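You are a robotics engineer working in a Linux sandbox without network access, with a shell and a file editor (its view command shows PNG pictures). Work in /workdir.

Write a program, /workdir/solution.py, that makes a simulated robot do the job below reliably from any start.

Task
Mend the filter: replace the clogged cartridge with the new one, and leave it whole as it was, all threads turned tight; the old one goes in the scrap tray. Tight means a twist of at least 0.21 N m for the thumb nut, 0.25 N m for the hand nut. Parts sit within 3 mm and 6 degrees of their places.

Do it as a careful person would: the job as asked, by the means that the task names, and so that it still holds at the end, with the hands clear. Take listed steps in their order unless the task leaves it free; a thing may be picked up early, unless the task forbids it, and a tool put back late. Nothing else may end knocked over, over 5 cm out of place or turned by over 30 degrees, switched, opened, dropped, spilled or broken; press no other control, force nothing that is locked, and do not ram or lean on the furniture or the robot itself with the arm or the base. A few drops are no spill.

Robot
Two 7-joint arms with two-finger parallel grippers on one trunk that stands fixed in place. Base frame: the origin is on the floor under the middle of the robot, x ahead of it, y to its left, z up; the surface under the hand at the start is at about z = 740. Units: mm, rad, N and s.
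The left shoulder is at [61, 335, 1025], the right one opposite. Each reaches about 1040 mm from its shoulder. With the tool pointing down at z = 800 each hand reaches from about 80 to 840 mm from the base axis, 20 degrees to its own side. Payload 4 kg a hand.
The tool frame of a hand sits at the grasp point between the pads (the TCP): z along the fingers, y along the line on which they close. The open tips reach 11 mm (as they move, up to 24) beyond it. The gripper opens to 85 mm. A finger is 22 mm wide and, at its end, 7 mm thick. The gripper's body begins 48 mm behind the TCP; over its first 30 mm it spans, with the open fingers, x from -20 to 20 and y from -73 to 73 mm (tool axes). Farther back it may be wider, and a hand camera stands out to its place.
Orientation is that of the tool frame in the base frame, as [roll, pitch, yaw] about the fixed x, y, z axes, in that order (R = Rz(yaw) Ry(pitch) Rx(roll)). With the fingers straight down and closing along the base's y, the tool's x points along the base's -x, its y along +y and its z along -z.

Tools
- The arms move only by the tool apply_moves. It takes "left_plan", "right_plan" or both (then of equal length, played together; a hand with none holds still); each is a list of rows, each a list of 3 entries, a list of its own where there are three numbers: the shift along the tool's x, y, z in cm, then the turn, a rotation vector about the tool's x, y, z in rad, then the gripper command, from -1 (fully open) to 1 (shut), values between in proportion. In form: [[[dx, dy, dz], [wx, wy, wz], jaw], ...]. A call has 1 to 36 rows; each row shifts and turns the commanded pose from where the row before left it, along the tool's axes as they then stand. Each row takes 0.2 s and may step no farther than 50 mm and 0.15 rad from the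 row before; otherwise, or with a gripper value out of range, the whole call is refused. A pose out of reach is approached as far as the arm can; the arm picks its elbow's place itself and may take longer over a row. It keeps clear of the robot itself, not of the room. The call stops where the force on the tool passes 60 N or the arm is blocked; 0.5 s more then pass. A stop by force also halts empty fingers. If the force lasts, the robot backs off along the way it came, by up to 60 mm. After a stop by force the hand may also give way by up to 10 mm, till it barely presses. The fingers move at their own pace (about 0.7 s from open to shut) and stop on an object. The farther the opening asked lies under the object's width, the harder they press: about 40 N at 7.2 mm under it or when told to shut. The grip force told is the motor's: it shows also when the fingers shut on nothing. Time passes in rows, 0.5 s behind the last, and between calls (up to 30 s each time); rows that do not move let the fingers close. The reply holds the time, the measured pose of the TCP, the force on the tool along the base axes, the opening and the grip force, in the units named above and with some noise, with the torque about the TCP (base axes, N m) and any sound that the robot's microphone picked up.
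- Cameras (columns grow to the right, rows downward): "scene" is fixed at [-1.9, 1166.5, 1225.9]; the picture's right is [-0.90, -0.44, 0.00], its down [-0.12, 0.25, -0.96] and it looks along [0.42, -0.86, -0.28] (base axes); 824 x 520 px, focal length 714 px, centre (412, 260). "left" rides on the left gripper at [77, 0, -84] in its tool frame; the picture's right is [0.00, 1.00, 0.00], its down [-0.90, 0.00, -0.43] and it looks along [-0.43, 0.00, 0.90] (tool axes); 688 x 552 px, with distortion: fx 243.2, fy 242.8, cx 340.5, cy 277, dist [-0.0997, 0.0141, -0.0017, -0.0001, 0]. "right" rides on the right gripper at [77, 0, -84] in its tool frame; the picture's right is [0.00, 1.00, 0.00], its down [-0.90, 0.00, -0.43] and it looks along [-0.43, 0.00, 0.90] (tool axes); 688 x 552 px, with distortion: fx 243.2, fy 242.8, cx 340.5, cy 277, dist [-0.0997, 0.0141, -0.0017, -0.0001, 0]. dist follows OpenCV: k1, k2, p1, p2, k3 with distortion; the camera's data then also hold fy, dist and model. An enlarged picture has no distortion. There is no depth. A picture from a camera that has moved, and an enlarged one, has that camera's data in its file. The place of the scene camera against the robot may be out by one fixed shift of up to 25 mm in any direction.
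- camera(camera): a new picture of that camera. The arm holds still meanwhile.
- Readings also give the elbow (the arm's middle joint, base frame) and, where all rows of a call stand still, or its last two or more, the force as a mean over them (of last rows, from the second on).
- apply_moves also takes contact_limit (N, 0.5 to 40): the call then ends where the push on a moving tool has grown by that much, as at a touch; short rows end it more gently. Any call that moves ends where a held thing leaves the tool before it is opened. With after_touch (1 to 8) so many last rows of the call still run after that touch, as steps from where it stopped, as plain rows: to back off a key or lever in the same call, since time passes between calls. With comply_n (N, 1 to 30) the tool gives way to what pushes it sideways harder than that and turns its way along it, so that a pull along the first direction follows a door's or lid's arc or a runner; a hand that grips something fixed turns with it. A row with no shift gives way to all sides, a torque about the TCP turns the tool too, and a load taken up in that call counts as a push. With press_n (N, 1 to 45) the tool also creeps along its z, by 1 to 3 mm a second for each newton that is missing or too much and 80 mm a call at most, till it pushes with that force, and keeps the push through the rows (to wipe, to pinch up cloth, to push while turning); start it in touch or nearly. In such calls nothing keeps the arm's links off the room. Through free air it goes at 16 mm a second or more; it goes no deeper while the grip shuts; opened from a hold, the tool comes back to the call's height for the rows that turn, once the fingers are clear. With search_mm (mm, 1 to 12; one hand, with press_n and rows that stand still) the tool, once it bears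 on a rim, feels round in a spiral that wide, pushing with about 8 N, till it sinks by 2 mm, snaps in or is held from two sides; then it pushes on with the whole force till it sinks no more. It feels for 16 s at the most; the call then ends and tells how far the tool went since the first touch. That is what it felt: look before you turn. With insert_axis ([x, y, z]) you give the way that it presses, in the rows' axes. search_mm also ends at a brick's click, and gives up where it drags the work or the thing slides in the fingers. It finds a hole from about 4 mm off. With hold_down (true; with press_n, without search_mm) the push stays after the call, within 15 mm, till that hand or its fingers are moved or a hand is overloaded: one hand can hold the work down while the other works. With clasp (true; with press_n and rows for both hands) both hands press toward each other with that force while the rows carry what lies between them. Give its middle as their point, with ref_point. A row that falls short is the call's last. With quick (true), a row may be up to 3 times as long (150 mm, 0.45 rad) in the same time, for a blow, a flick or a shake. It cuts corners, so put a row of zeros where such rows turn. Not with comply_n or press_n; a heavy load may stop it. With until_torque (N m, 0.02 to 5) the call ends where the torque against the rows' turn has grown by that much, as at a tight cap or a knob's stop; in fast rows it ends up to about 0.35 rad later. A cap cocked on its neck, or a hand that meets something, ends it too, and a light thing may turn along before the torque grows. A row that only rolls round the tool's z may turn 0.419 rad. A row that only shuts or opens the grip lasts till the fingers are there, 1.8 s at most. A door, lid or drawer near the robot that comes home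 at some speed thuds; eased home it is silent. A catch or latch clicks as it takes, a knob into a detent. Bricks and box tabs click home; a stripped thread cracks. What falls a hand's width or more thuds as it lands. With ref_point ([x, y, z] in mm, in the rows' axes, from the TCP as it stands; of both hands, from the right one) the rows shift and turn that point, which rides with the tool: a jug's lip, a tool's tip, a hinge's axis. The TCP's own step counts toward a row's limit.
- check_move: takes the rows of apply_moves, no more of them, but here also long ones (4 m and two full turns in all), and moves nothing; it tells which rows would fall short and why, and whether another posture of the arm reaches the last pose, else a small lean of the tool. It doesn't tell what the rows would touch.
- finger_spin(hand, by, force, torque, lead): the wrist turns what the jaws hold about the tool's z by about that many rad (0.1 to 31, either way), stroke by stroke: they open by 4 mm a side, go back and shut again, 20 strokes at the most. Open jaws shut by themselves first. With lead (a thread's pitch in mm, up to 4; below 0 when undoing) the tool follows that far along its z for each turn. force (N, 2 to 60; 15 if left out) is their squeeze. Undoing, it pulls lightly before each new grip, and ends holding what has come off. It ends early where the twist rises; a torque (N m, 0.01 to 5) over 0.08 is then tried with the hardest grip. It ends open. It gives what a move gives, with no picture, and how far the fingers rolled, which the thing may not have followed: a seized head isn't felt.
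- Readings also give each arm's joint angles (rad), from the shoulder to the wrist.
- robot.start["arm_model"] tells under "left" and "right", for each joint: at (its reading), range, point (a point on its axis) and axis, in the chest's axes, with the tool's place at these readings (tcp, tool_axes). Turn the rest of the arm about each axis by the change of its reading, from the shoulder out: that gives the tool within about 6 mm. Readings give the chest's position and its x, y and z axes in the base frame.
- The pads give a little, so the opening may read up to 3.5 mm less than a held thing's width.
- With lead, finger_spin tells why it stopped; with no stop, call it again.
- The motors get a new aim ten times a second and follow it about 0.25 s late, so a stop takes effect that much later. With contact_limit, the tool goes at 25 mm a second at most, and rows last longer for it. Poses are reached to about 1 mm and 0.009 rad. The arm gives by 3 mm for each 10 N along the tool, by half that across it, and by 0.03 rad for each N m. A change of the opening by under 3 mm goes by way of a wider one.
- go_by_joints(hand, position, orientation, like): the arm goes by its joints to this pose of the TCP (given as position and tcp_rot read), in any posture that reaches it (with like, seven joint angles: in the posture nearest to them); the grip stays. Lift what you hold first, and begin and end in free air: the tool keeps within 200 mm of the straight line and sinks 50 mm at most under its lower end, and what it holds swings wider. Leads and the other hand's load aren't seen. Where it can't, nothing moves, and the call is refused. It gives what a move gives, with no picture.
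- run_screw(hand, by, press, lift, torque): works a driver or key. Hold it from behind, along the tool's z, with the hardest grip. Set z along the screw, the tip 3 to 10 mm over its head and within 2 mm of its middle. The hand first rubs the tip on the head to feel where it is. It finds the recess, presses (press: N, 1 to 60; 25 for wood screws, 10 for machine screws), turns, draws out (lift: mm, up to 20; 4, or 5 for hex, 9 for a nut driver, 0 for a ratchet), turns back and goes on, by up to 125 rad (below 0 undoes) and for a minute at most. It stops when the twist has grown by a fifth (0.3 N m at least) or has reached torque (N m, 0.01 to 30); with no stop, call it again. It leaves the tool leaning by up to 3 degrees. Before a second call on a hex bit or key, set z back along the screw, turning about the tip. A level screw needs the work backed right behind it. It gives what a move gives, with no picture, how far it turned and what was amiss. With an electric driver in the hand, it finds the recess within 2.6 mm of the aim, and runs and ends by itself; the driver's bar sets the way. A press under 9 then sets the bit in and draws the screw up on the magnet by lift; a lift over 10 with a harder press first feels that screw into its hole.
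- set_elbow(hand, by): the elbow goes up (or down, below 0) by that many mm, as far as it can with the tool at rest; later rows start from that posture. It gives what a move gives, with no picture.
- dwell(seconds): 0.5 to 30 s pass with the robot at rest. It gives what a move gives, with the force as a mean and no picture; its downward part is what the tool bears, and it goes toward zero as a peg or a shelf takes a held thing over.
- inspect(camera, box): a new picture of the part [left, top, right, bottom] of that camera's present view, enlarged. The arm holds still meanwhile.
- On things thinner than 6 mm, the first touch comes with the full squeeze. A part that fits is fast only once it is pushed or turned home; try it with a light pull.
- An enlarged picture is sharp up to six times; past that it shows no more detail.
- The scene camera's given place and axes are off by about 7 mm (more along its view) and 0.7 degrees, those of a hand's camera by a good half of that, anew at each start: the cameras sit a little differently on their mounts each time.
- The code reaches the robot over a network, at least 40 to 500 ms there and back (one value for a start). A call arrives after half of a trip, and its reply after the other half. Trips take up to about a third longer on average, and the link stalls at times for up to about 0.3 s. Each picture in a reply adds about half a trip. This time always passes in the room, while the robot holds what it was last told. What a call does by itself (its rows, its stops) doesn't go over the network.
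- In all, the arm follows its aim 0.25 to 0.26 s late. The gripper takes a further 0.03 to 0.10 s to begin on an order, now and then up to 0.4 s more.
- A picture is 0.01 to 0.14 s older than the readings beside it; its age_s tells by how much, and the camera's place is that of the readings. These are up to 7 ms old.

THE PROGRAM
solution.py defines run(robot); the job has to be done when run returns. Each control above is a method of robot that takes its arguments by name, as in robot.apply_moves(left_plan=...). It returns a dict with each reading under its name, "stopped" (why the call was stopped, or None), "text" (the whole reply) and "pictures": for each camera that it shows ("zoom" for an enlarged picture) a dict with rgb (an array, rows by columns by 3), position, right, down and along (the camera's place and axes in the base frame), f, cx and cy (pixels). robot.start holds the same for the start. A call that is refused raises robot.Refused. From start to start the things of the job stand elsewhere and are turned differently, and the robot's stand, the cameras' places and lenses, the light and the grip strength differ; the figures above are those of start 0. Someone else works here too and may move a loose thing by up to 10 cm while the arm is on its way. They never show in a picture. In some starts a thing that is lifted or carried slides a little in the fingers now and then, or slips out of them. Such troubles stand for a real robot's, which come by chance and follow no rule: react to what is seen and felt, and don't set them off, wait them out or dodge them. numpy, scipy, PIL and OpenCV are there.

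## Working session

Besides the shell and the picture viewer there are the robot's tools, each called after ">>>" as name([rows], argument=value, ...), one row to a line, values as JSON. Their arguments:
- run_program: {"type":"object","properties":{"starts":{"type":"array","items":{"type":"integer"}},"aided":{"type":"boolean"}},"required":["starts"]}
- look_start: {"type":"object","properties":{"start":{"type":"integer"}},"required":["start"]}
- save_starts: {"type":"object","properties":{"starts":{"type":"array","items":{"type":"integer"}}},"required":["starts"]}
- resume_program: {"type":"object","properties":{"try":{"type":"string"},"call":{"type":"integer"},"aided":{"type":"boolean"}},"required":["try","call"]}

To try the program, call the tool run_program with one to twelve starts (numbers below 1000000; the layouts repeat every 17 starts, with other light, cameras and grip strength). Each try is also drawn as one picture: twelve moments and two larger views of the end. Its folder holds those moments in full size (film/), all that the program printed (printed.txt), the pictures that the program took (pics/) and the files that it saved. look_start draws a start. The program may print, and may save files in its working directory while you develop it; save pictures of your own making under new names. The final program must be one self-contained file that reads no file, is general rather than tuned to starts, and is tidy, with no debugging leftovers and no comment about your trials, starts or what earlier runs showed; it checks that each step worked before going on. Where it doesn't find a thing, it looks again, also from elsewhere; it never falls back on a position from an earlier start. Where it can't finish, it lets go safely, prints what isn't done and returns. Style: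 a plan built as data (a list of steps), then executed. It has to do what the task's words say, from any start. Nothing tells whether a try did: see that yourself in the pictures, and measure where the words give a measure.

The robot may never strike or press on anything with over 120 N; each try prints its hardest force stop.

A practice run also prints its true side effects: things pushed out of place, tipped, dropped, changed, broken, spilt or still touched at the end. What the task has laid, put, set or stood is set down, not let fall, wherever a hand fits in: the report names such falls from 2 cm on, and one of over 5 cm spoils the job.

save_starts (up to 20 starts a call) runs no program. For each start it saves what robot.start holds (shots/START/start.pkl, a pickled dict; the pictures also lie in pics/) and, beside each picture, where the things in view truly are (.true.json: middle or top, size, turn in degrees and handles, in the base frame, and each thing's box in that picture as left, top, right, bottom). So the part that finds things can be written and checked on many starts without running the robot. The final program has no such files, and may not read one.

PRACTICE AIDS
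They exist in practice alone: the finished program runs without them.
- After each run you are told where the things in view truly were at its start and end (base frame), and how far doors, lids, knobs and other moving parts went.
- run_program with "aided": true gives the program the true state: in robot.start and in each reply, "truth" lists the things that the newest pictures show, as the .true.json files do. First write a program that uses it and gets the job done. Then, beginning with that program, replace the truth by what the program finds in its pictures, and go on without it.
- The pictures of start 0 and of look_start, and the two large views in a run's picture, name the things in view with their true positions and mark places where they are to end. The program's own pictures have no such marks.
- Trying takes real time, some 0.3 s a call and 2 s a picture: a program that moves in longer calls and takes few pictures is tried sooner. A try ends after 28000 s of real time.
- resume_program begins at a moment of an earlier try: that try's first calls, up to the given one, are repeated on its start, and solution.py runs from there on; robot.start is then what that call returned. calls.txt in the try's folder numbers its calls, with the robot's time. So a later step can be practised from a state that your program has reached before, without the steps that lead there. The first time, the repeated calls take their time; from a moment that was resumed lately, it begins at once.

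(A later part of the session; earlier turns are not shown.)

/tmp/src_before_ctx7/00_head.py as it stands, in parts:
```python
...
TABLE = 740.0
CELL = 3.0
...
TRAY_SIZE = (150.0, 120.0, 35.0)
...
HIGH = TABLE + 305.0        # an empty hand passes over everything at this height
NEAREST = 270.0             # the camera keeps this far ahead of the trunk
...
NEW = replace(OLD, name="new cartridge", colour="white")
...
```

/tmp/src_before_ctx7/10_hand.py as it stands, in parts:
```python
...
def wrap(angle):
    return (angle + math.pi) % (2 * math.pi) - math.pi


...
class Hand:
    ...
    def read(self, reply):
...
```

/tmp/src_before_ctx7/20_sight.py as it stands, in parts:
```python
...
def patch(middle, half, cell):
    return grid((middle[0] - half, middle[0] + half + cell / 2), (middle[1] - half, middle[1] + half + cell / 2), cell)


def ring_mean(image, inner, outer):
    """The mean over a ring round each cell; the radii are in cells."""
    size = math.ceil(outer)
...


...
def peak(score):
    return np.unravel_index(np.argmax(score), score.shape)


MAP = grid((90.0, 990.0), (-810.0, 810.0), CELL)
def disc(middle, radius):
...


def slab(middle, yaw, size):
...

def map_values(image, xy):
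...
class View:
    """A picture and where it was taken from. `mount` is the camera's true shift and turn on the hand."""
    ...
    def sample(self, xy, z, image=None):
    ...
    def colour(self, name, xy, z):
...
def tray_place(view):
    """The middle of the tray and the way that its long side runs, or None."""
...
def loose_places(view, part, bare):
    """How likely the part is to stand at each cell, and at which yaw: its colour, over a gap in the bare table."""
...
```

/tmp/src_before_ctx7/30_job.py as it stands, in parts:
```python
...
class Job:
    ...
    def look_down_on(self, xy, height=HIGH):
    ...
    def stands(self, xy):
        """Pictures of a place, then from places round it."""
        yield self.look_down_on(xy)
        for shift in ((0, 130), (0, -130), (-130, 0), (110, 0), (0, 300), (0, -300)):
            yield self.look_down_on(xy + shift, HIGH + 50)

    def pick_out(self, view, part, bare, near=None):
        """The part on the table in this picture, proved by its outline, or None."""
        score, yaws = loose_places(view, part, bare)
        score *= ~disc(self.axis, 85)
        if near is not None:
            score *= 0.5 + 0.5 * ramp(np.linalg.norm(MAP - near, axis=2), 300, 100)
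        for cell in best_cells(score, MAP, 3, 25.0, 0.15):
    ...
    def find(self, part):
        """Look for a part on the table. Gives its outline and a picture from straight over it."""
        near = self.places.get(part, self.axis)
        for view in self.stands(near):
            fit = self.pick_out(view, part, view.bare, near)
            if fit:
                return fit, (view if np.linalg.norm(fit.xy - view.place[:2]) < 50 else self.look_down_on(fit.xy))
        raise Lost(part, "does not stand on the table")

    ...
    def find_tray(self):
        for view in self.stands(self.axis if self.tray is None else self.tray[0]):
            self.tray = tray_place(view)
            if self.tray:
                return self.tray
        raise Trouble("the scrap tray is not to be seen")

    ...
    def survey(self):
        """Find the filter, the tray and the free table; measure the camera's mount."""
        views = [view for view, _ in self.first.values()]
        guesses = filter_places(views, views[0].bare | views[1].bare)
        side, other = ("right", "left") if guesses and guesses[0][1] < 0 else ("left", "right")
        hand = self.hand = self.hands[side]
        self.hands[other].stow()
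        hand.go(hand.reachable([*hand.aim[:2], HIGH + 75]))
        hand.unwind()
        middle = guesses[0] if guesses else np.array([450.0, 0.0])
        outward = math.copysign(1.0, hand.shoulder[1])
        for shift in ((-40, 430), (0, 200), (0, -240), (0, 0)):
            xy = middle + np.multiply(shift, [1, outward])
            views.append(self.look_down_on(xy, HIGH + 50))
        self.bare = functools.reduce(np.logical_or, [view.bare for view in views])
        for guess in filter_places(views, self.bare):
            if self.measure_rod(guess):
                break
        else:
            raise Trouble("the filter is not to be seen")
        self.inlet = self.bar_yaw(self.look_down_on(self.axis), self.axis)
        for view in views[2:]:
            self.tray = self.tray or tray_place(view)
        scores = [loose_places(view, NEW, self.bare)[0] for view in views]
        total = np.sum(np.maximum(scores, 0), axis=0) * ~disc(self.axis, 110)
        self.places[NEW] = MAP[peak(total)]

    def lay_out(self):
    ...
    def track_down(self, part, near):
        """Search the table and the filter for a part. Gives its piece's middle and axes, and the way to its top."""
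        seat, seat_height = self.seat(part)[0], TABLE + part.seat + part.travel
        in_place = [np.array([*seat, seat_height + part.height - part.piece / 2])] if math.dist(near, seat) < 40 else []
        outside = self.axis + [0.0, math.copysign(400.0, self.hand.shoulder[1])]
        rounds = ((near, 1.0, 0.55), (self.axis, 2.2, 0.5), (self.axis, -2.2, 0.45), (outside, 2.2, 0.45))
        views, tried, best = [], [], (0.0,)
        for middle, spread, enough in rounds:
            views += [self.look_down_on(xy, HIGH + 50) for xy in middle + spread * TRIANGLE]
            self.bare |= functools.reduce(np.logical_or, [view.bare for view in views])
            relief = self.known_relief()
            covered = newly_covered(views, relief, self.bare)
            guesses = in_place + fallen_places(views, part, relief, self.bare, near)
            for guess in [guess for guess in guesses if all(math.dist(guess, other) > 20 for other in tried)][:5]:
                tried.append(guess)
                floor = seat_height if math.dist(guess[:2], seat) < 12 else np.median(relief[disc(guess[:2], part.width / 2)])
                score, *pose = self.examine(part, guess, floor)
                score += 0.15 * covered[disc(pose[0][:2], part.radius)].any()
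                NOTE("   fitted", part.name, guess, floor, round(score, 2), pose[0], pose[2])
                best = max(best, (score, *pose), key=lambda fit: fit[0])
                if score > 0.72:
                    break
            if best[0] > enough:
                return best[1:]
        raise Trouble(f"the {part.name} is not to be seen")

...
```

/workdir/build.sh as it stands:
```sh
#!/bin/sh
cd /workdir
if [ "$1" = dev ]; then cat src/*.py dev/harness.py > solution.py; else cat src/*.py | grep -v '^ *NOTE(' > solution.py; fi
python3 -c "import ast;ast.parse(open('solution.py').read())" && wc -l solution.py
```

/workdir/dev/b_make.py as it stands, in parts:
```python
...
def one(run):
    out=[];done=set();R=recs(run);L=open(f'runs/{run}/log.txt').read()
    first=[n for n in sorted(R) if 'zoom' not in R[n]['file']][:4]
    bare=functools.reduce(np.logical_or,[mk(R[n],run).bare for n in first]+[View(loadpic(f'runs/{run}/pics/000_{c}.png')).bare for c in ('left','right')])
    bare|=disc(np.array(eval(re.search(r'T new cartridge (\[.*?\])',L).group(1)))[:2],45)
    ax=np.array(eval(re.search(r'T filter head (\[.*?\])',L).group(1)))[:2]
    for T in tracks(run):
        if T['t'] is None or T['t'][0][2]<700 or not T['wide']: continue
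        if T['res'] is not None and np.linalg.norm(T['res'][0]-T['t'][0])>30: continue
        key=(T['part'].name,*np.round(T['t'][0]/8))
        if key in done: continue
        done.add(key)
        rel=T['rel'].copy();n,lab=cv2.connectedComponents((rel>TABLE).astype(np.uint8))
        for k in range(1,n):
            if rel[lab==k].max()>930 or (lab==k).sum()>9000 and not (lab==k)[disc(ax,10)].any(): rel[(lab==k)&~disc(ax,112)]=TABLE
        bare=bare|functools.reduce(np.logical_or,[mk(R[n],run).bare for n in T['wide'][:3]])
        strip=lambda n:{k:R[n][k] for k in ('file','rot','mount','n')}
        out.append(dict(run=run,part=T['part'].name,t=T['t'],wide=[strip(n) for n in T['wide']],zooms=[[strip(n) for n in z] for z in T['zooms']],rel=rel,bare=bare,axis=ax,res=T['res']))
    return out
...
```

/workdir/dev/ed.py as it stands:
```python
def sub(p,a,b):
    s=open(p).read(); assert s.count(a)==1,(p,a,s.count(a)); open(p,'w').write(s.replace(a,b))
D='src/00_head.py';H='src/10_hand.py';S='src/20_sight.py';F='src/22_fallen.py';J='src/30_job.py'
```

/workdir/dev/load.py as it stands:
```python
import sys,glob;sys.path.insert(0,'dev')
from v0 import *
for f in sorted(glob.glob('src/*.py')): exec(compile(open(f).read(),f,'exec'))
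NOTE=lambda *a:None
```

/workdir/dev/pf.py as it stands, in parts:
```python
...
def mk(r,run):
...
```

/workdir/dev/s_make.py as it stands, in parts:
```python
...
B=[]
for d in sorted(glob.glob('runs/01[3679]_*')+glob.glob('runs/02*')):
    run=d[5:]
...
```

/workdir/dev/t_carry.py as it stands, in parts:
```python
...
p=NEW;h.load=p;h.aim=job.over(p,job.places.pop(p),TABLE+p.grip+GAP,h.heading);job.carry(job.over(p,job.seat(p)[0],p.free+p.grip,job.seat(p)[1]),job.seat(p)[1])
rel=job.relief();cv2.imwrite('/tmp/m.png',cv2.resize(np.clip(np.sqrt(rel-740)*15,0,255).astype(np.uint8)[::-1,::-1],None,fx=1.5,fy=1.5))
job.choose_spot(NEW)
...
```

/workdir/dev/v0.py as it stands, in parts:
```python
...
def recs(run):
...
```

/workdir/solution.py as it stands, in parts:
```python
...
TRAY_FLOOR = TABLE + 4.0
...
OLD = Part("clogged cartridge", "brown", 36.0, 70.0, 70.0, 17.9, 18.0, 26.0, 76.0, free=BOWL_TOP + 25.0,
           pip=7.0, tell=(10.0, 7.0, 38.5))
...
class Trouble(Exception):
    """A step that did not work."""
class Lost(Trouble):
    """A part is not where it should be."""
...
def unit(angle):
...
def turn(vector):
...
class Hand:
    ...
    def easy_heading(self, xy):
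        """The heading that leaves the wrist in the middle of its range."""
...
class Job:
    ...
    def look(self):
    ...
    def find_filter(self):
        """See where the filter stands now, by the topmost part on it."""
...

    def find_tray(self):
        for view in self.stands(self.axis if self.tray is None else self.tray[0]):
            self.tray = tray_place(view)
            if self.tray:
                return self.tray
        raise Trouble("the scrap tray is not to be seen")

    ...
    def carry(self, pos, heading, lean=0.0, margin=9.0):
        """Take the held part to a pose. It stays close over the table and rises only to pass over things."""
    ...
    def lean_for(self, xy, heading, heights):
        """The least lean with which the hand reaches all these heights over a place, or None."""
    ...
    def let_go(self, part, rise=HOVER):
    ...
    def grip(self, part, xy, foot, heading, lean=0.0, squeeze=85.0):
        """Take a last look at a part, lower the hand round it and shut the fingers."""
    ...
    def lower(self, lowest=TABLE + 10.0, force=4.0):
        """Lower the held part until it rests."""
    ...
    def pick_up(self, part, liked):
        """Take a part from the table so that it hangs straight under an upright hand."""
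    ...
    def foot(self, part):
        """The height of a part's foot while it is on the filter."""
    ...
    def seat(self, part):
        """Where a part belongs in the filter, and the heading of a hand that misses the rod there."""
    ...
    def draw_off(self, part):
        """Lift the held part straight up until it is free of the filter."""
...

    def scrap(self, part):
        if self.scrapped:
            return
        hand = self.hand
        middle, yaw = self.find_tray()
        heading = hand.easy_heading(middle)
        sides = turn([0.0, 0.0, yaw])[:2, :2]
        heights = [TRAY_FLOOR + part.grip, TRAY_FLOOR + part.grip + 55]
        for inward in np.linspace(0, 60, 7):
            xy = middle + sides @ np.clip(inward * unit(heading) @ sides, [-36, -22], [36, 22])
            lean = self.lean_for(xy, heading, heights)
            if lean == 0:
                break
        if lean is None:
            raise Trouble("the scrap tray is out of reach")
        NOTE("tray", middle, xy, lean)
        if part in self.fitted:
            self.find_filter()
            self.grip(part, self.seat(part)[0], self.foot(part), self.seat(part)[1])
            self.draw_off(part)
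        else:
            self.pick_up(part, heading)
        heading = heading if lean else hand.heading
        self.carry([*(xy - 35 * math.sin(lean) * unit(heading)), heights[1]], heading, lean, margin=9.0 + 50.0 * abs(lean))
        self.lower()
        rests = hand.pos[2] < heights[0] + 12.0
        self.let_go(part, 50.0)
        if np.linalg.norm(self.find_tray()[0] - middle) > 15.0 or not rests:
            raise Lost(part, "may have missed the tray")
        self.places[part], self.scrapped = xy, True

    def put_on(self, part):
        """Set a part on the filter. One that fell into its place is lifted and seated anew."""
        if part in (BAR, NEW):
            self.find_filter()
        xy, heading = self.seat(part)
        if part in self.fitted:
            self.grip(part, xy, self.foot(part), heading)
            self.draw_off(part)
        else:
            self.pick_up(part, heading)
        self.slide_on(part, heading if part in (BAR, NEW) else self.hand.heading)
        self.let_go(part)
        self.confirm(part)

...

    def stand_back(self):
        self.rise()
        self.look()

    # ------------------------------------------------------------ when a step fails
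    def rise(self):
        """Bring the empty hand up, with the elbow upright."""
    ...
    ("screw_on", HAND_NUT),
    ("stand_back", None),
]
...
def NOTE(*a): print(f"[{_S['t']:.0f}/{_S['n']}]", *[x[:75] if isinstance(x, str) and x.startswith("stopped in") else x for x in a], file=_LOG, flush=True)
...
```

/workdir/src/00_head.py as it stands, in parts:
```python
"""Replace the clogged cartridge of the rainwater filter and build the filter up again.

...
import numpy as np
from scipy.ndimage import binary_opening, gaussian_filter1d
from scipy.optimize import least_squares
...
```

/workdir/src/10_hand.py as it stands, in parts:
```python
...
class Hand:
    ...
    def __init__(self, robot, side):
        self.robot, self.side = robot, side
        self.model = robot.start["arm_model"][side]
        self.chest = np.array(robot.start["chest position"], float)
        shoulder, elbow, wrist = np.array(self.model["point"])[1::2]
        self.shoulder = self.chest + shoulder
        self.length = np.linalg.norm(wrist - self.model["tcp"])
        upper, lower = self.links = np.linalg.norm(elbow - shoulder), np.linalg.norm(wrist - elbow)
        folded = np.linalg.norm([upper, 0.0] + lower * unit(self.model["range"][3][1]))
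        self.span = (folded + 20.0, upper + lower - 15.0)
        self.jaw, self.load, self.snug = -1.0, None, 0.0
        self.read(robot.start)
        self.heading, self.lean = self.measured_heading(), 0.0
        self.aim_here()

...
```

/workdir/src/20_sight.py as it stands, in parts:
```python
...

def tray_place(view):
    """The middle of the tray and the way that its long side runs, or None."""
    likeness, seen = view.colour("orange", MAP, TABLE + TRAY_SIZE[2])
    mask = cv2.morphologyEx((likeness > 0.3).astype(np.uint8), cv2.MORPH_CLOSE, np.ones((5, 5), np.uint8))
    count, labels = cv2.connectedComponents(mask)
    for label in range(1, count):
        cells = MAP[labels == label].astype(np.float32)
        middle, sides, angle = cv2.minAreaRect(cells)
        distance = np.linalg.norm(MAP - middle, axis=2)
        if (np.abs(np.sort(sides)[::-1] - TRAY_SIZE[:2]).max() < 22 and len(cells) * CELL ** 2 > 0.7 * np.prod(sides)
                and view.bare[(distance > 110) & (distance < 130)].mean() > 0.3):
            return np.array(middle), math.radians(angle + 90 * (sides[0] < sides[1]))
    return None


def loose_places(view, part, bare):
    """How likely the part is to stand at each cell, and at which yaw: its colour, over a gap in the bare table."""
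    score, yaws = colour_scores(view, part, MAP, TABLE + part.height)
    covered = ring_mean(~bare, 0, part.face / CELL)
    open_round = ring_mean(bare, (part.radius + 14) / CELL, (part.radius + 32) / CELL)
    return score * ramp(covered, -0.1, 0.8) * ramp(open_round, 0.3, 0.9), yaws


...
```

```bash
cd /workdir && cat > /tmp/t.py <<'E'
exec(open('dev/pf.py').read())
B=pickle.load(open('/tmp/sbench.pkl','rb'))
def islands(bare):
    count, labels, stats, _ = cv2.connectedComponentsWithStats((~bare).astype(np.uint8), connectivity=4)
    return (stats[:, cv2.CC_STAT_AREA] < (80 / CELL) ** 2)[labels] & ~bare
res=[]
for b in B:
    T=b['T']['new cartridge'][0][:2];ax=b['T']['filter head'][0][:2]
    views=[View(p,rows=None if r is None else 290) for p,r in b['pics'][:6]]
    bare=functools.reduce(np.logical_or,[v.bare for v in views])
    scores=np.maximum([loose_places(v,NEW,bare)[0] for v in views],0)*~disc(ax,110)
    isl=ring_mean(islands(bare),0,NEW.face/CELL)
    out=[]
    for s in (scores.sum(0),scores.max(0),scores.max(0)*(0.15+isl),(scores.max(0)+0.3)*(0.15+isl)):
        t=s[disc(T,15)].max();o=s[~disc(T,60)].max();out.append(t/max(o,1e-3))
    res.append(out)
    print(b['run'].ljust(12),np.round(out,1),round(isl[disc(T,15)].max(),2),round(isl[~disc(T,60)].max(),2),MAP[peak(isl*~disc(T,60))],[round(float(s[disc(T,15)].max()),1) for s in scores])
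print(np.min(res,0))
E
python3 /tmp/t.py
```

```text
013_start0   [ 5.   2.4 17.6 14.1] 1.0 0.01 [ 735. -459.] [1.3, 0.9, 1.1, 1.3, 0.0, 1.1]
013_start1   [ 4.5  1.6 12.5 11. ] 1.0 0.19 [510. 378.] [1.0, 0.9, 0.9, 1.0, 0.0, 0.9]
013_start11  [ 4.3  1.9 14.7 12.5] 1.0 0.09 [852.  15.] [1.1, 1.0, 1.2, 1.2, 0.0, 1.2]
013_start14  [ 4.2  2.3 17.7 14.4] 1.0 0.15 [789. 141.] [1.4, 1.3, 1.2, 0.0, 0.0, 1.4]
013_start15  [ 5.   2.6 10.9  7. ] 1.0 0.3 [381. -78.] [1.1, 1.0, 1.0, 1.3, 0.0, 1.2]
013_start2   [3.  2.1 5.1 3.3] 1.0 1.0 [ 921. -465.] [1.3, 1.1, 0.9, 1.2, 0.0, 0.0]
013_start3   [ 7.6  3.1 23.5 17.4] 1.0 0.01 [642. 198.] [1.3, 1.5, 0.0, 1.2, 1.4, 1.3]
013_start5   [ 3.3  1.6 12.3 10.7] 1.0 0.05 [597. 282.] [0.8, 0.8, 0.8, 0.9, 0.0, 0.9]
013_start7   [ 1.5  2.3 17.5 13.9] 1.0 0.02 [849. 336.] [1.2, 1.0, 0.0, 0.0, 0.0, 0.0]
013_start9   [ 2.5  1.8 13.6 11.7] 1.0 0.04 [420. 309.] [1.0, 0.0, 1.0, 1.1, 0.0, 1.0]
016_start17  [ 3.5  1.8 14.1 12. ] 1.0 0.03 [ 738. -363.] [1.1, 0.0, 1.1, 1.0, 0.0, 1.1]
016_start18  [ 4.8  1.7 12.7 11. ] 1.0 0.18 [855. 279.] [0.8, 0.7, 0.8, 0.9, 0.0, 0.8]
016_start2   [3.2 2.2 5.1 3.3] 1.0 1.0 [ 921. -465.] [1.3, 1.1, 0.9, 1.2, 0.0, 0.0]
016_start20  [ 4.7  2.3 17.8 14.4] 1.0 0.0 [297. 147.] [1.2, 1.4, 0.0, 1.0, 1.3, 1.2]
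016_start22  [ 5.1  2.1 16.3 13.1] 1.0 0.05 [ 972. -441.] [1.0, 1.0, 1.0, 1.1, 0.0, 1.1]
016_start23  [ 1.7  1.5 11.4 10.1] 1.0 0.18 [ 759. -423.] [0.8, 0.7, 0.4, 0.7, 0.0, 0.0]
016_start25  [ 3.4  1.5 11.5 10.1] 1.0 0.0 [498. -60.] [0.8, 0.6, 0.8, 0.7, 0.0, 0.8]
016_start27  [ 5.2  2.2 16.7 13.8] 1.0 0.01 [831. 288.] [1.4, 1.1, 1.2, 1.3, 0.0, 1.2]
016_start30  [ 2.1  1.7 12.2 10.5] 1.0 0.12 [951.  12.] [0.8, 0.0, 0.8, 0.8, 0.0, 0.8]
016_start33  [ 4.7  1.7 12.7  9. ] 1.0 0.43 [846. 516.] [1.0, 0.9, 1.1, 1.0, 0.0, 1.0]
016_start4   [ 2.1  2.6 17.5 13.4] 1.0 0.07 [ 582. -270.] [0.7, 0.7, 0.0, 1.2, 0.0, 0.0]
016_start7   [ 1.5  2.3 17.4 13.9] 1.0 0.14 [720. 540.] [1.2, 1.0, 0.0, 0.0, 0.0, 0.0]
017_start18  [ 4.6  1.7 12.7 10.9] 1.0 0.12 [513. 381.] [0.8, 0.7, 0.8, 0.9, 0.0, 0.8]
017_start2   [3.1 2.1 5.1 3.3] 1.0 1.0 [ 921. -465.] [1.3, 1.1, 0.9, 1.3, 0.0, 0.0]
017_start20  [ 4.5  2.3 17.4 14.2] 1.0 0.0 [288. 405.] [1.2, 1.4, 0.0, 1.0, 1.3, 1.2]
017_start23  [ 1.6  1.5 11.1  9.9] 1.0 0.18 [ 759. -423.] [0.8, 0.7, 0.4, 0.7, 0.0, 0.0]
017_start27  [ 5.2  2.1 16.3 13.6] 1.0 0.0 [372. 396.] [1.4, 1.1, 1.2, 1.3, 0.0, 1.2]
017_start30  [ 2.1  1.7 12.1 10.5] 1.0 0.06 [954.  24.] [0.8, 0.0, 0.8, 0.8, 0.0, 0.8]
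017_start33  [ 4.7  1.6 12.1 10.1] 1.0 0.37 [846. 522.] [1.0, 0.9, 1.1, 1.0, 0.0, 1.0]
017_start4   [ 2.1  2.7 17.9 13.6] 1.0 0.07 [ 582. -270.] [0.7, 0.7, 0.0, 1.3, 0.0, 0.0]
017_start40  [ 1.7  1.8 13.7 12.2] 1.0 0.09 [321.  87.] [1.6, 0.9, 0.0, 1.4, 0.0, 0.0]
017_start41  [ 1.9  2.3 17.3 13.8] 1.0 0.13 [789. 528.] [1.2, 1.0, 0.0, 0.0, 0.0, 0.0]
017_start42  [ 5.9  2.  15.  12.5] 1.0 0.08 [528. 306.] [1.0, 0.9, 1.0, 1.1, 0.0, 1.0]
017_start43  [ 2.7  1.4 10.7  8.9] 1.0 0.33 [528.  99.] [0.9, 0.7, 0.9, 0.8, 0.0, 0.9]
019_start0   [ 4.7  2.3 17.1 13.9] 1.0 0.01 [ 735. -459.] [1.3, 0.9, 1.1, 1.3, 0.0, 1.0]
019_start1   [ 4.6  1.6 12.5 10.9] 1.0 0.18 [510. 378.] [1.0, 0.9, 0.9, 1.0, 0.0, 0.9]
019_start11  [ 4.3  2.  15.  12.7] 1.0 0.25 [858.  69.] [1.1, 1.0, 1.2, 1.2, 0.0, 1.2]
019_start3   [ 7.8  3.1 23.5 17.4] 1.0 0.0 [303. 405.] [1.3, 1.5, 0.0, 1.2, 1.4, 1.3]
019_start5   [ 3.3  1.6 12.5 10.8] 1.0 0.02 [594. 270.] [0.8, 0.8, 0.8, 0.9, 0.0, 0.9]
019_start9   [ 2.5  1.8 13.7 11.7] 1.0 0.04 [420. 309.] [1.0, 0.0, 1.0, 1.1, 0.0, 1.0]
020_start44  [ 4.8  1.9 14.4 12.3] 1.0 0.02 [423. 264.] [1.2, 1.0, 1.1, 1.1, 0.0, 1.1]
020_start45  [ 3.2  2.1 16.3 13.1] 1.0 0.01 [ 522. -279.] [1.0, 0.0, 0.8, 1.1, 0.0, 0.9]
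020_start46  [ 2.   1.5 10.8  9.5] 0.93 0.07 [438. -27.] [0.6, 0.6, 0.8, 0.6, 0.0, 0.8]
020_start47  [ 4.5  2.3 16.9 13.3] 1.0 0.06 [519. 249.] [1.2, 1.1, 1.0, 1.1, 0.0, 1.1]
020_start48  [ 4.6  3.3 24.7 18.4] 1.0 0.03 [627.  39.] [1.7, 1.4, 1.1, 0.0, 0.0, 1.7]
020_start49  [ 3.5  1.7 13.   5.6] 1.0 0.43 [858. 243.] [0.8, 0.7, 0.8, 0.8, 0.0, 0.9]
020_start50  [ 3.6  2.1 15.8 12.9] 1.0 0.04 [426. 375.] [1.1, 0.0, 1.0, 1.0, 0.0, 0.9]
020_start51  [ 4.3  2.  14.8 12.6] 1.0 0.0 [447.  18.] [1.3, 1.0, 1.3, 1.3, 0.0, 1.3]
020_start52  [ 3.6  1.5 11.8 10.5] 1.0 0.05 [525. 408.] [1.1, 0.8, 1.0, 1.0, 0.0, 0.9]
020_start53  [ 2.5  2.  15.1 12.4] 1.0 0.03 [456. 336.] [1.0, 0.0, 1.0, 0.9, 0.0, 0.0]
020_start54  [ 9.2  2.7 20.6 16.3] 1.0 0.01 [825. 321.] [0.0, 1.5, 0.0, 1.4, 1.6, 1.6]
020_start55  [ 1.6  2.3 16.6 13.3] 1.0 0.01 [ 582. -297.] [0.0, 0.0, 0.0, 1.2, 0.0, 0.0]
021_start55  [ 1.6  2.2 16.4 13.2] 1.0 0.01 [ 582. -297.] [0.0, 0.0, 0.0, 1.2, 0.0, 0.0]
021_start56  [ 3.5  2.2 16.7  8.1] 1.0 0.58 [ 972. -450.] [1.2, 1.1, 0.9, 0.9, 0.0, 1.0]
021_start57  [ 1.8  2.3 17.3 14.5] 1.0 0.03 [480.  63.] [1.6, 0.0, 0.5, 1.4, 0.0, 0.0]
021_start58  [0.8 1.8 8.3 4.2] 1.0 0.54 [810. 531.] [0.0, 0.9, 0.0, 0.0, 0.0, 0.0]
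021_start59  [ 5.7  1.6 12.1  8.6] 1.0 0.54 [ 741. -429.] [1.3, 1.0, 1.3, 1.1, 0.0, 1.2]
021_start60  [ 2.1  1.5 11.2 10. ] 1.0 0.17 [843. 162.] [0.9, 0.8, 0.8, 0.8, 0.0, 0.8]
021_start61  [ 5.1  2.5 18.9 15.2] 1.0 0.03 [ 603. -186.] [1.5, 1.2, 1.2, 1.4, 0.0, 1.4]
021_start62  [ 3.3  2.2 16.7 13.8] 1.0 0.18 [858.  72.] [1.4, 1.0, 1.0, 1.2, 0.0, 1.0]
021_start63  [ 1.3  1.9 12.6 10.7] 1.0 0.09 [702. 759.] [0.9, 0.0, 1.1, 0.9, 0.0, 1.0]
021_start64  [ 4.9  2.2 16.7 14. ] 1.0 0.2 [597.   0.] [1.6, 1.3, 1.3, 1.2, 0.0, 1.3]
021_start65  [ 4.   2.4 18.5 15.1] 1.0 0.0 [489. -45.] [1.5, 1.4, 1.2, 0.0, 0.0, 1.6]
021_start66  [ 4.4  2.4 18.2 14.4] 1.0 0.17 [495. -30.] [1.2, 0.9, 1.0, 1.3, 0.0, 1.2]
[0.81 1.39 5.06 3.29]
```

```bash
cd /workdir && cat > /tmp/e.py <<'E'
exec(open('dev/ed.py').read())
s=open(S).read()
a=s.index('def tray_place(view):');b=s.index('def loose_places')
s=s[:a]+'''def tray_place(views):
    """The middle of the tray and the way that its long side runs, or None: an orange rim with bare table round it."""
    found = []
    for view in views:
        orange = view.colour("orange", MAP, TABLE + TRAY_SIZE[2])[0] > 0.3
        count, labels = cv2.connectedComponents(binary_closing(orange, np.ones((5, 5))).astype(np.uint8))
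        open_round = ring_mean(view.bare, 110 / CELL, 130 / CELL)
        for label in range(1, count):
            middle, sides, angle = cv2.minAreaRect(MAP[labels == label].astype(np.float32))
            middle, yaw = np.array(middle), math.radians(angle + 90 * (sides[0] < sides[1]))
            if np.abs(np.sort(sides)[::-1] - TRAY_SIZE[:2]).max() < 22 and map_values(open_round, middle) > 0.5:
                found.append((map_values(open_round, middle) - math.dist(middle, view.place[:2]) / 500, middle, yaw))
    return max(found, key=lambda tray: tray[0])[1:] if found else None


def islands(bare):
    """The small gaps in the bare table."""
    _, labels, stats, _ = cv2.connectedComponentsWithStats((~bare).astype(np.uint8), connectivity=4)
    return ~bare & (stats[:, cv2.CC_STAT_AREA] < (80 / CELL) ** 2)[labels]


'''+s[b:]
open(S,'w').write(s)
sub(D,'import binary_opening,','import binary_closing, binary_opening,')
sub(J,'''        for shift in ((0, 130), (0, -130), (-130, 0), (110, 0), (0, 300), (0, -300)):
            yield self.look_down_on(xy + shift, HIGH + 50)
''','''        for shift in ((0, 130), (0, -130), (-130, 0), (110, 0), (0, 300), (0, -300)):
            yield self.look_down_on(xy + shift, HIGH + 50)

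    def stands_all_over(self, xy):
        """The same, and then from all over the table."""
        yield from self.stands(xy)
        for x, y in itertools.product((NEAREST, 520.0), (-600.0, -350.0, -100.0, 150.0, 350.0)):
            yield self.look_down_on([x, self.hand.shoulder[1] + y * self.hand.outward], HIGH + 50)
''')
sub(J,'for view in self.stands(near):','for view in self.stands_all_over(near):')
sub(J,'''        for view in self.stands(self.axis if self.tray is None else self.tray[0]):
            self.tray = tray_place(view)
            if self.tray:
                return self.tray
''','''        for view in self.stands_all_over(self.tray[0] if self.tray else self.axis):
            tray = tray_place([view])
            if tray:
                overhead = math.dist(tray[0], view.place[:2]) < 60
                self.tray = tray if overhead else tray_place([view, self.look_down_on(tray[0])])
                return self.tray
''')
sub(J,'''        outward = math.copysign(1.0, hand.shoulder[1])
        for shift in ((-40, 430), (0, 200), (0, -240), (0, 0)):
            xy = middle + np.multiply(shift, [1, outward])
            views.append(self.look_down_on(xy, HIGH + 50))
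''','''        for x, y in ((-40, 430), (-200, 200), (0, 200), (0, -240), (0, 0)):
            views.append(self.look_down_on(middle + [x, y * hand.outward], HIGH + 50))
''')
sub(J,'''        for view in views[2:]:
            self.tray = self.tray or tray_place(view)
        scores = [loose_places(view, NEW, self.bare)[0] for view in views]
        total = np.sum(np.maximum(scores, 0), axis=0) * ~disc(self.axis, 110)
        self.places[NEW] = MAP[peak(total)]
''','''        self.tray = tray_place(views)
        score = np.max([loose_places(view, NEW, self.bare)[0] for view in views], axis=0) * ~disc(self.axis, 110)
        self.places[NEW] = MAP[peak(score * (0.15 + ring_mean(islands(self.bare), 0, NEW.face / CELL)))]
''')
sub(J,'''self.axis + [0.0, math.copysign(400.0, self.hand.shoulder[1])]''','''self.axis + [0.0, 400.0 * self.hand.outward]''')
sub(H,'''        self.shoulder = self.chest + shoulder
''','''        self.shoulder = self.chest + shoulder
        self.outward = math.copysign(1.0, shoulder[1])
''')
E
python3 /tmp/e.py && cat > dev/s_tray.py <<'E'
exec(open('dev/pf.py').read())
B=pickle.load(open('/tmp/sbench.pkl','rb'))
errs=[];single=[]
for b in B:
    views=[View(p,rows=None if r is None else 290) for p,r in b['pics']]
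    t,yaw=b['T']['scrap tray']
    r=tray_place(views[:6]);errs.append((np.linalg.norm(r[0]-t[:2]),abs(np.degrees(wrap(2*(r[1]-np.radians(yaw)))/2))))
    for v in views:
        r=tray_place([v])
        if r: single.append(np.linalg.norm(r[0]-t[:2]))
print(np.max(errs,0),np.mean(errs,0),len(single),np.sort(single)[-8:])
E
python3 dev/s_tray.py; cat dev/drops.py dev/x_hazard.py; ls dev
```

```text
[12.28  2.  ] [4.99 0.41] 259 [23.77 26.7  28.66 28.7  29.33 30.43 31.17 32.48]

# practice drops: the fingers open now and then on the way of a carried part
_rng = np.random.default_rng()
_D = dict(armed=False, hazard={})
_play = Hand.play
def _play2(s, rows, **options):
    job = _S["job"]
    if _D["armed"] and s.load and s.load not in job.fitted and not options:
        for k, row in enumerate(rows):
            if np.linalg.norm(row[0]) > 0.3 and _rng.uniform() < _D["hazard"].get(s.load, 0.0):
                _D["armed"] = False
                at = s.aim + sum(tool_axes(s.heading, s.lean) @ r[0] for r in rows[:k + 1]) * 10
                NOTE("DROP", s.load.name, "row", k, "of", len(rows), "foot", round(at[2] - s.load.grip - TABLE), "from axis", round(np.linalg.norm(at[:2] - job.axis)))
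                rows = (rows + s.still(3))[:k + 3]
                _play(s, [[r[0], r[1], jaw_for(s.load.width + 20) if i >= k else r[2]] for i, r in enumerate(rows)])
                s.play(s.still(3)); s.stopped = "dropped"; return
    _play(s, rows, **options)
Hand.play = _play2
_retrieve = Job.retrieve
def _retrieve2(s, part):
    t0 = _S["t"]; _retrieve(s, part); t = _truth(part); NOTE("RECOVERED", part.name, t, "in", round(_S["t"] - t0))
    if part in (WASHER, BAR) and part in s.places:
        xy = s.places[part]; h = s.hand; e = h.easy_heading(xy); h.jaw = -1.0
        s.travel(h.reachable([*(xy + 30 * unit(e)), TABLE + part.height + 100]), e); s.look_closely(xy, TABLE + part.height, part.radius + 10)
        _S["recs"][-1].update(face=part.name, xy=xy, tilt=_truth(part)[1])
Job.retrieve = _retrieve2
_track3 = Job.track_down
def _track4(s, part, near):
    if part in _D.setdefault("gone", set()): raise Trouble("gone")
    try: return _track3(s, part, near)
    except Trouble: _D["gone"].add(part); raise
Job.track_down = _track4
def _run(robot):
    job = Job(robot); failed = set()
    _D["hazard"] = HAZARD
    for action, part in PLAN:
        if part in failed: continue
        _D["armed"] = True
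        if not job.attempt(action, part):
            NOTE("FAILED", action, part and part.name, part and _truth(part)); job.give_up(); failed |= job.lost | {part}; job.lost.clear()
            if part is None or part in job.fitted: return
HAZARD = {HAND_NUT: 0.025, WASHER: 0.025, COVER: 0.025, THUMB_NUT: 0.025, BAR: 0.025, OLD: 0.05, NEW: 0.05}
b_cand.py
b_fit.py
b_make.py
drops.py
ed.py
exp_head.py
harness.py
head.py
lib0.py
load.py
pf.py
s1.py
s2.py
s3.py
s4.py
s5.py
s_make.py
s_tray.py
t1.py
t_carry.py
t_fit.py
v0.py
x1.py
x_hazard.py
```

```bash
cd /workdir && cat > dev/tr_make.py <<'E'
exec(open('dev/pf.py').read())
import re
B=[]
for d in sorted(glob.glob('runs/01[79]_*')+glob.glob('runs/02*')):
    run=d[5:];R=recs(run);L=open(d+'/log.txt').read().splitlines()
    st=[(int(re.match(r'\[\d+/(\d+)\]',l).group(1)),l) for l in L if ' STEP ' in l]
    for (n0,l),(n1,_) in zip(st,st[1:]):
        if 'scrap' in l:
            for n in R:
                if n0<n<=n1 and 'zoom' not in R[n]['file']:
                    T={t['name']:t for t in R[n]['truth']}
                    if 'scrap tray' in T:
                        t=T['scrap tray'];v=mk(R[n],run)
                        if np.linalg.norm(v.place[:2]-t['centre'][:2])>230: continue
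                        o=T.get('clogged cartridge');inside=bool(o) and np.linalg.norm(np.subtract(o['centre'],t['centre'])[:2])<90
                        B.append(dict(run=run,n=n,r=R[n],tray=t,old=o if inside else None))
print(len(B),sum(bool(b['old']) for b in B))
pickle.dump(B,open('/tmp/tbench.pkl','wb'))
ims=[]
for b in B:
    if b['old']:
        v=mk(b['r'],b['run']);xy=patch(b['tray']['centre'][:2],100,1.25)
        ims.append(v.sample(xy,TABLE+35,v.picture['rgb'])[0])
ims+= [ims[0]*0]*(-len(ims)%10)
Image.fromarray(np.vstack([np.hstack(ims[i:i+10]) for i in range(0,len(ims),10)])).save('/tmp/m.png')
E
python3 dev/tr_make.py
```

```text
94 37
```

View /tmp/m.png

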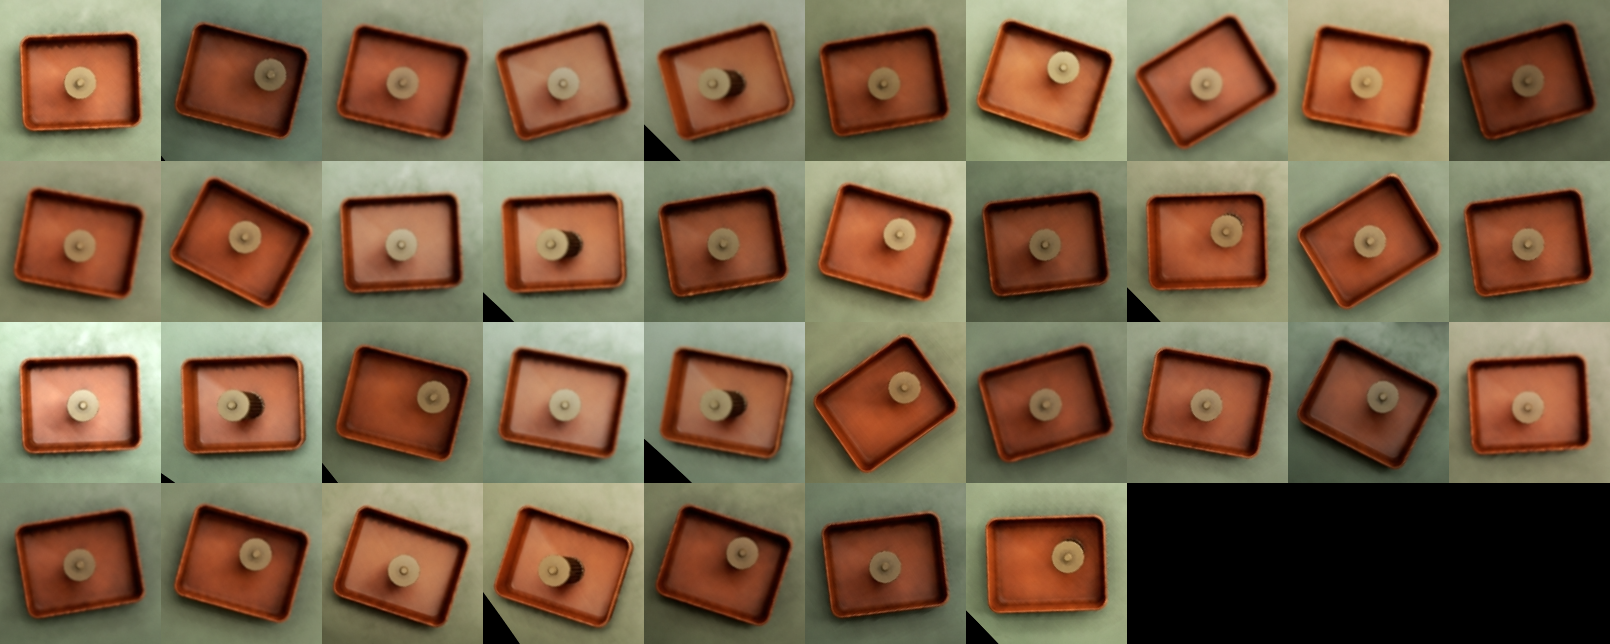

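```bash
cd /workdir && cat > /tmp/t.py <<'E'
exec(open('dev/pf.py').read())
B=pickle.load(open('/tmp/tbench.pkl','rb'))
out={True:[],False:[]}
for b in B:
    v=mk(b['r'],b['run']);tray=tray_place([v])
    if not tray: print('none',b['run'],b['n'],v.place,b['tray']['centre']);continue
    tones=v.sample(MAP,TABLE+35)[0]
    inner=slab(*tray,np.subtract(TRAY_SIZE[:2],44))
    red=tones[...,1]
    spot=ring_mean(red,0,3)-ring_mean(red,7,9)
    steps=np.hypot(*np.gradient(red))
    out[bool(b['old'])].append((-spot[inner].min(),np.percentile(steps[inner],96),np.median(red[inner])-ring_mean(red,0,3)[inner].min(),np.linalg.norm(v.place[:2]-tray[0])))
for k in out:
    a=np.array(out[k]);print(k,len(a));print(np.sort(a,0)[[0,1,2,len(a)//2,-3,-2,-1]].round(3).tolist())
E
python3 /tmp/t.py
```

```text
True 37
[[0.298, 0.111, 0.244, 0.387], [0.306, 0.119, 0.25, 0.747], [0.313, 0.119, 0.253, 2.057], [0.392, 0.184, 0.397, 5.432], [0.474, 0.226, 0.488, 129.256], [0.482, 0.229, 0.5, 133.381], [0.492, 0.242, 0.509, 136.216]]
False 57
[[0.135, 0.013, 0.022, 0.826], [0.14, 0.015, 0.024, 1.321], [0.143, 0.015, 0.024, 1.351], [0.241, 0.02, 0.047, 20.081], [0.398, 0.043, 0.091, 198.444], [0.43, 0.191, 0.358, 203.19], [0.44, 0.34, 0.659, 211.398]]
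```

```bash
cd /workdir && cat > /tmp/e.py <<'E'
exec(open('dev/ed.py').read())
sub(S,'''def islands(bare):''','''def tray_is_filled(view, middle, yaw):
    """Whether a patch inside the tray is less orange than the rest."""
    redness = ring_mean(view.sample(MAP, TABLE + TRAY_SIZE[2])[0][..., 1], 0, 9 / CELL)
    inside = redness[slab(middle, yaw, np.subtract(TRAY_SIZE[:2], 44))]
    return np.median(inside) - inside.min() > 0.16


def islands(bare):''')
sub(J,'''    def find_tray(self):
''','''    def find_tray(self):
        """See where the tray stands now. Gives a picture from over it."""
''')
sub(J,'''                overhead = math.dist(tray[0], view.place[:2]) < 60
                self.tray = tray if overhead else tray_place([view, self.look_down_on(tray[0])])
                return self.tray
''','''                views = [view] if math.dist(tray[0], view.place[:2]) < 60 else [view, self.look_down_on(tray[0])]
                self.tray = tray_place(views)
                return views[-1]
''')
s=open(J).read()
a=s.index('    def scrap(self, part):');b=s.index('    def put_on(self, part):')
s=s[:a]+'''    def scrap(self, part):
        if not self.scrapped:
            self.set_in_tray(part)
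        view = self.find_tray()
        self.scrapped = tray_is_filled(view, *self.tray)
        if not self.scrapped:
            raise Lost(part, "is not in the tray")

    def set_in_tray(self, part):
        """Stand a part in the tray: in its middle, or nearer to the shoulder where the tray is far off."""
        hand = self.hand
        self.find_tray()
        middle, yaw = self.tray
        heading = hand.easy_heading(middle)
        sides = turn([0.0, 0.0, yaw])[:2, :2]
        heights = [TRAY_FLOOR + part.grip, TRAY_FLOOR + part.grip + 55]
        for inward in np.linspace(0, 60, 7):
            xy = middle + sides @ np.clip(inward * unit(heading) @ sides, [-36, -22], [36, 22])
            lean = self.lean_for(xy, heading, heights)
            if lean == 0:
                break
        if lean is None:
            raise Trouble("the scrap tray is out of reach")
        NOTE("tray", middle, xy, lean)
        if part in self.fitted:
            self.find_filter()
            self.grip(part, self.seat(part)[0], self.foot(part), self.seat(part)[1])
            self.draw_off(part)
        else:
            self.pick_up(part, heading)
        heading = heading if lean else hand.heading
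        over = [*(xy - 35 * math.sin(lean) * unit(heading)), heights[1]]
        self.carry(over, heading, lean, margin=9.0 + 50.0 * abs(lean))
        self.lower()
        if hand.pos[2] > heights[0] + 12.0:
            raise Trouble(f"the {part.name} met something over the tray's floor")
        self.places[part], self.scrapped = xy, True
        self.let_go(part, 50.0)

'''+s[b:]
open(J,'w').write(s)
sub(J,'''    def stand_back(self):
        self.rise()
        self.look()
''','''    def look_over(self):
        """See that the old cartridge is still in the tray and the hand nut on the filter."""
        self.scrap(OLD)
        self.find_filter()
''')
sub(J,'''    ("stand_back", None),''','''    ("look_over", None),
    ("rise", None),''')
E
python3 /tmp/e.py && ./build.sh && awk 'length>120{print FILENAME":"FNR": "length}' solution.py | wc -l && awk 'length>120{print FNR": "$0}' solution.py
```

```text
1600 solution.py
26
110:     boxes = [((-11, 11), (jaw, jaw + 8), (-20, 23)), ((-14, 14), (jaw, jaw + 30), (-45, -22)), ((-20, 20), (0, 70), (-95, -48)),
180:         slope = math.asin(wrist[2] / distance) - math.acos((distance ** 2 + lower ** 2 - upper ** 2) / (2 * distance * lower))
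349:     "white": lambda light, red, blue: ramp(light + 1.5 * np.minimum(red, 0.12) + 1.5 * np.minimum(blue, 0.22), -1.0, 1.5) * 4,
423:         plain = seen & (edges < max(0.018, 3.0 * np.median(edges[seen]))) & (light > -0.9) & (np.hypot(red, blue) < 0.25)
435:         return (np.abs(xy @ unit(yaw)) <= BAR.radius + margin) & (np.abs(xy @ unit(yaw + math.pi / 2)) <= BAR.face + margin)
446:         inside, rim = footprint(part, yaw, -2.0, cell), footprint(part, yaw, 14.0, cell) & ~footprint(part, yaw, 4.0, cell)
449:     return np.max(scores, axis=0) * (ring_mean(seen, 0, (part.face + 14) / cell) > 0.99), yaws[np.argmax(scores, axis=0)]
543:     slope = np.linalg.norm(gaussian_filter1d(profiles, blur / step, axis=1, order=1, mode="nearest"), axis=2) * blur / step
634:     return binary_opening(bare & (seen >= 2) & (covered >= 0.75 * seen) & (grown(relief, 9.0) <= TABLE), np.ones((3, 3)))
638:     """Where a part that fell may lie, the likeliest first: spots of its colour, above all where the table is newly covered."""
646:         spots = [(ring_mean(likeness, 0, size) - ring_mean(likeness, size + 1, size + 5), ring_mean(seen, 0, size + 5) > 0.99)
699:         change = random.normal(size=(2, len(parents), 3)) * spread * freedom * (np.arange(len(parents)) >= len(middles))[:, None]
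714:     leaning = [breed_pose(views, part, *start, False) for start in [resting[1:]] + [(guess, axes) for axes, _ in starts]]
723:         first, second = np.sum([pose_scores(view, replace(part, width=width, piece=piece), ends, np.array([axes] * 2), 1.0)
745:         self.first = {hand: (View(robot.start["pictures"][side], hand.rot), hand.pos) for side, hand in self.hands.items()}
892:         layers = [(slab(self.axis, self.inlet, (156, 156)), PLATE_TOP), (slab(self.axis, self.inlet, (206, 16)), TABLE + 24),
902:         for part, xy, yaw, foot in things + [(part, xy, self.yaws.get(part), TABLE) for part, xy in self.places.items()]:
983:                     cost += weight * map_values(blocked, tcp + ahead * unit(heading) + left * unit(heading + math.pi / 2))
998:                 score = np.minimum(score, ramp(gap, 0, 100 if COVER in (part, other) else 75 if NEW in (part, other) else 55))
1220:         for swing, behind, rise in ((0, 77, 120), (0, 0, 65), (-1.9, 0, 65), (-1.9, 60, 65), (1.9, 0, 110), (1.9, 0, 65)):
1392:                 floor = seat_height if math.dist(guess[:2], seat) < 12 else np.median(relief[disc(guess[:2], part.width / 2)])
1428:             holds += [(way + side * math.pi / 2, middle + up * part.pip / 2, part.height + part.pip) for side in (-1, 1)]
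1458:             grip_cost = cost(skin, tcp, heading, lean, 0.5) + np.abs(point).sum() / 20 + np.linalg.norm(between - middle) / 60
1463:             for end_lean, pitch, price in [(lean, None, 20.0)] if width != part.width else ends[:1] if part is BAR else ends:
1467:                     options.append((grip_cost + end_lean ** 2 + price, width, (tcp, heading, lean), skin, held, end_lean, rest, pitch))
1469:             ends = [([*spot, TABLE + rest] - tool_axes(heading, lean) @ held, heading, lean) for heading in self.all_round(spot)]
```

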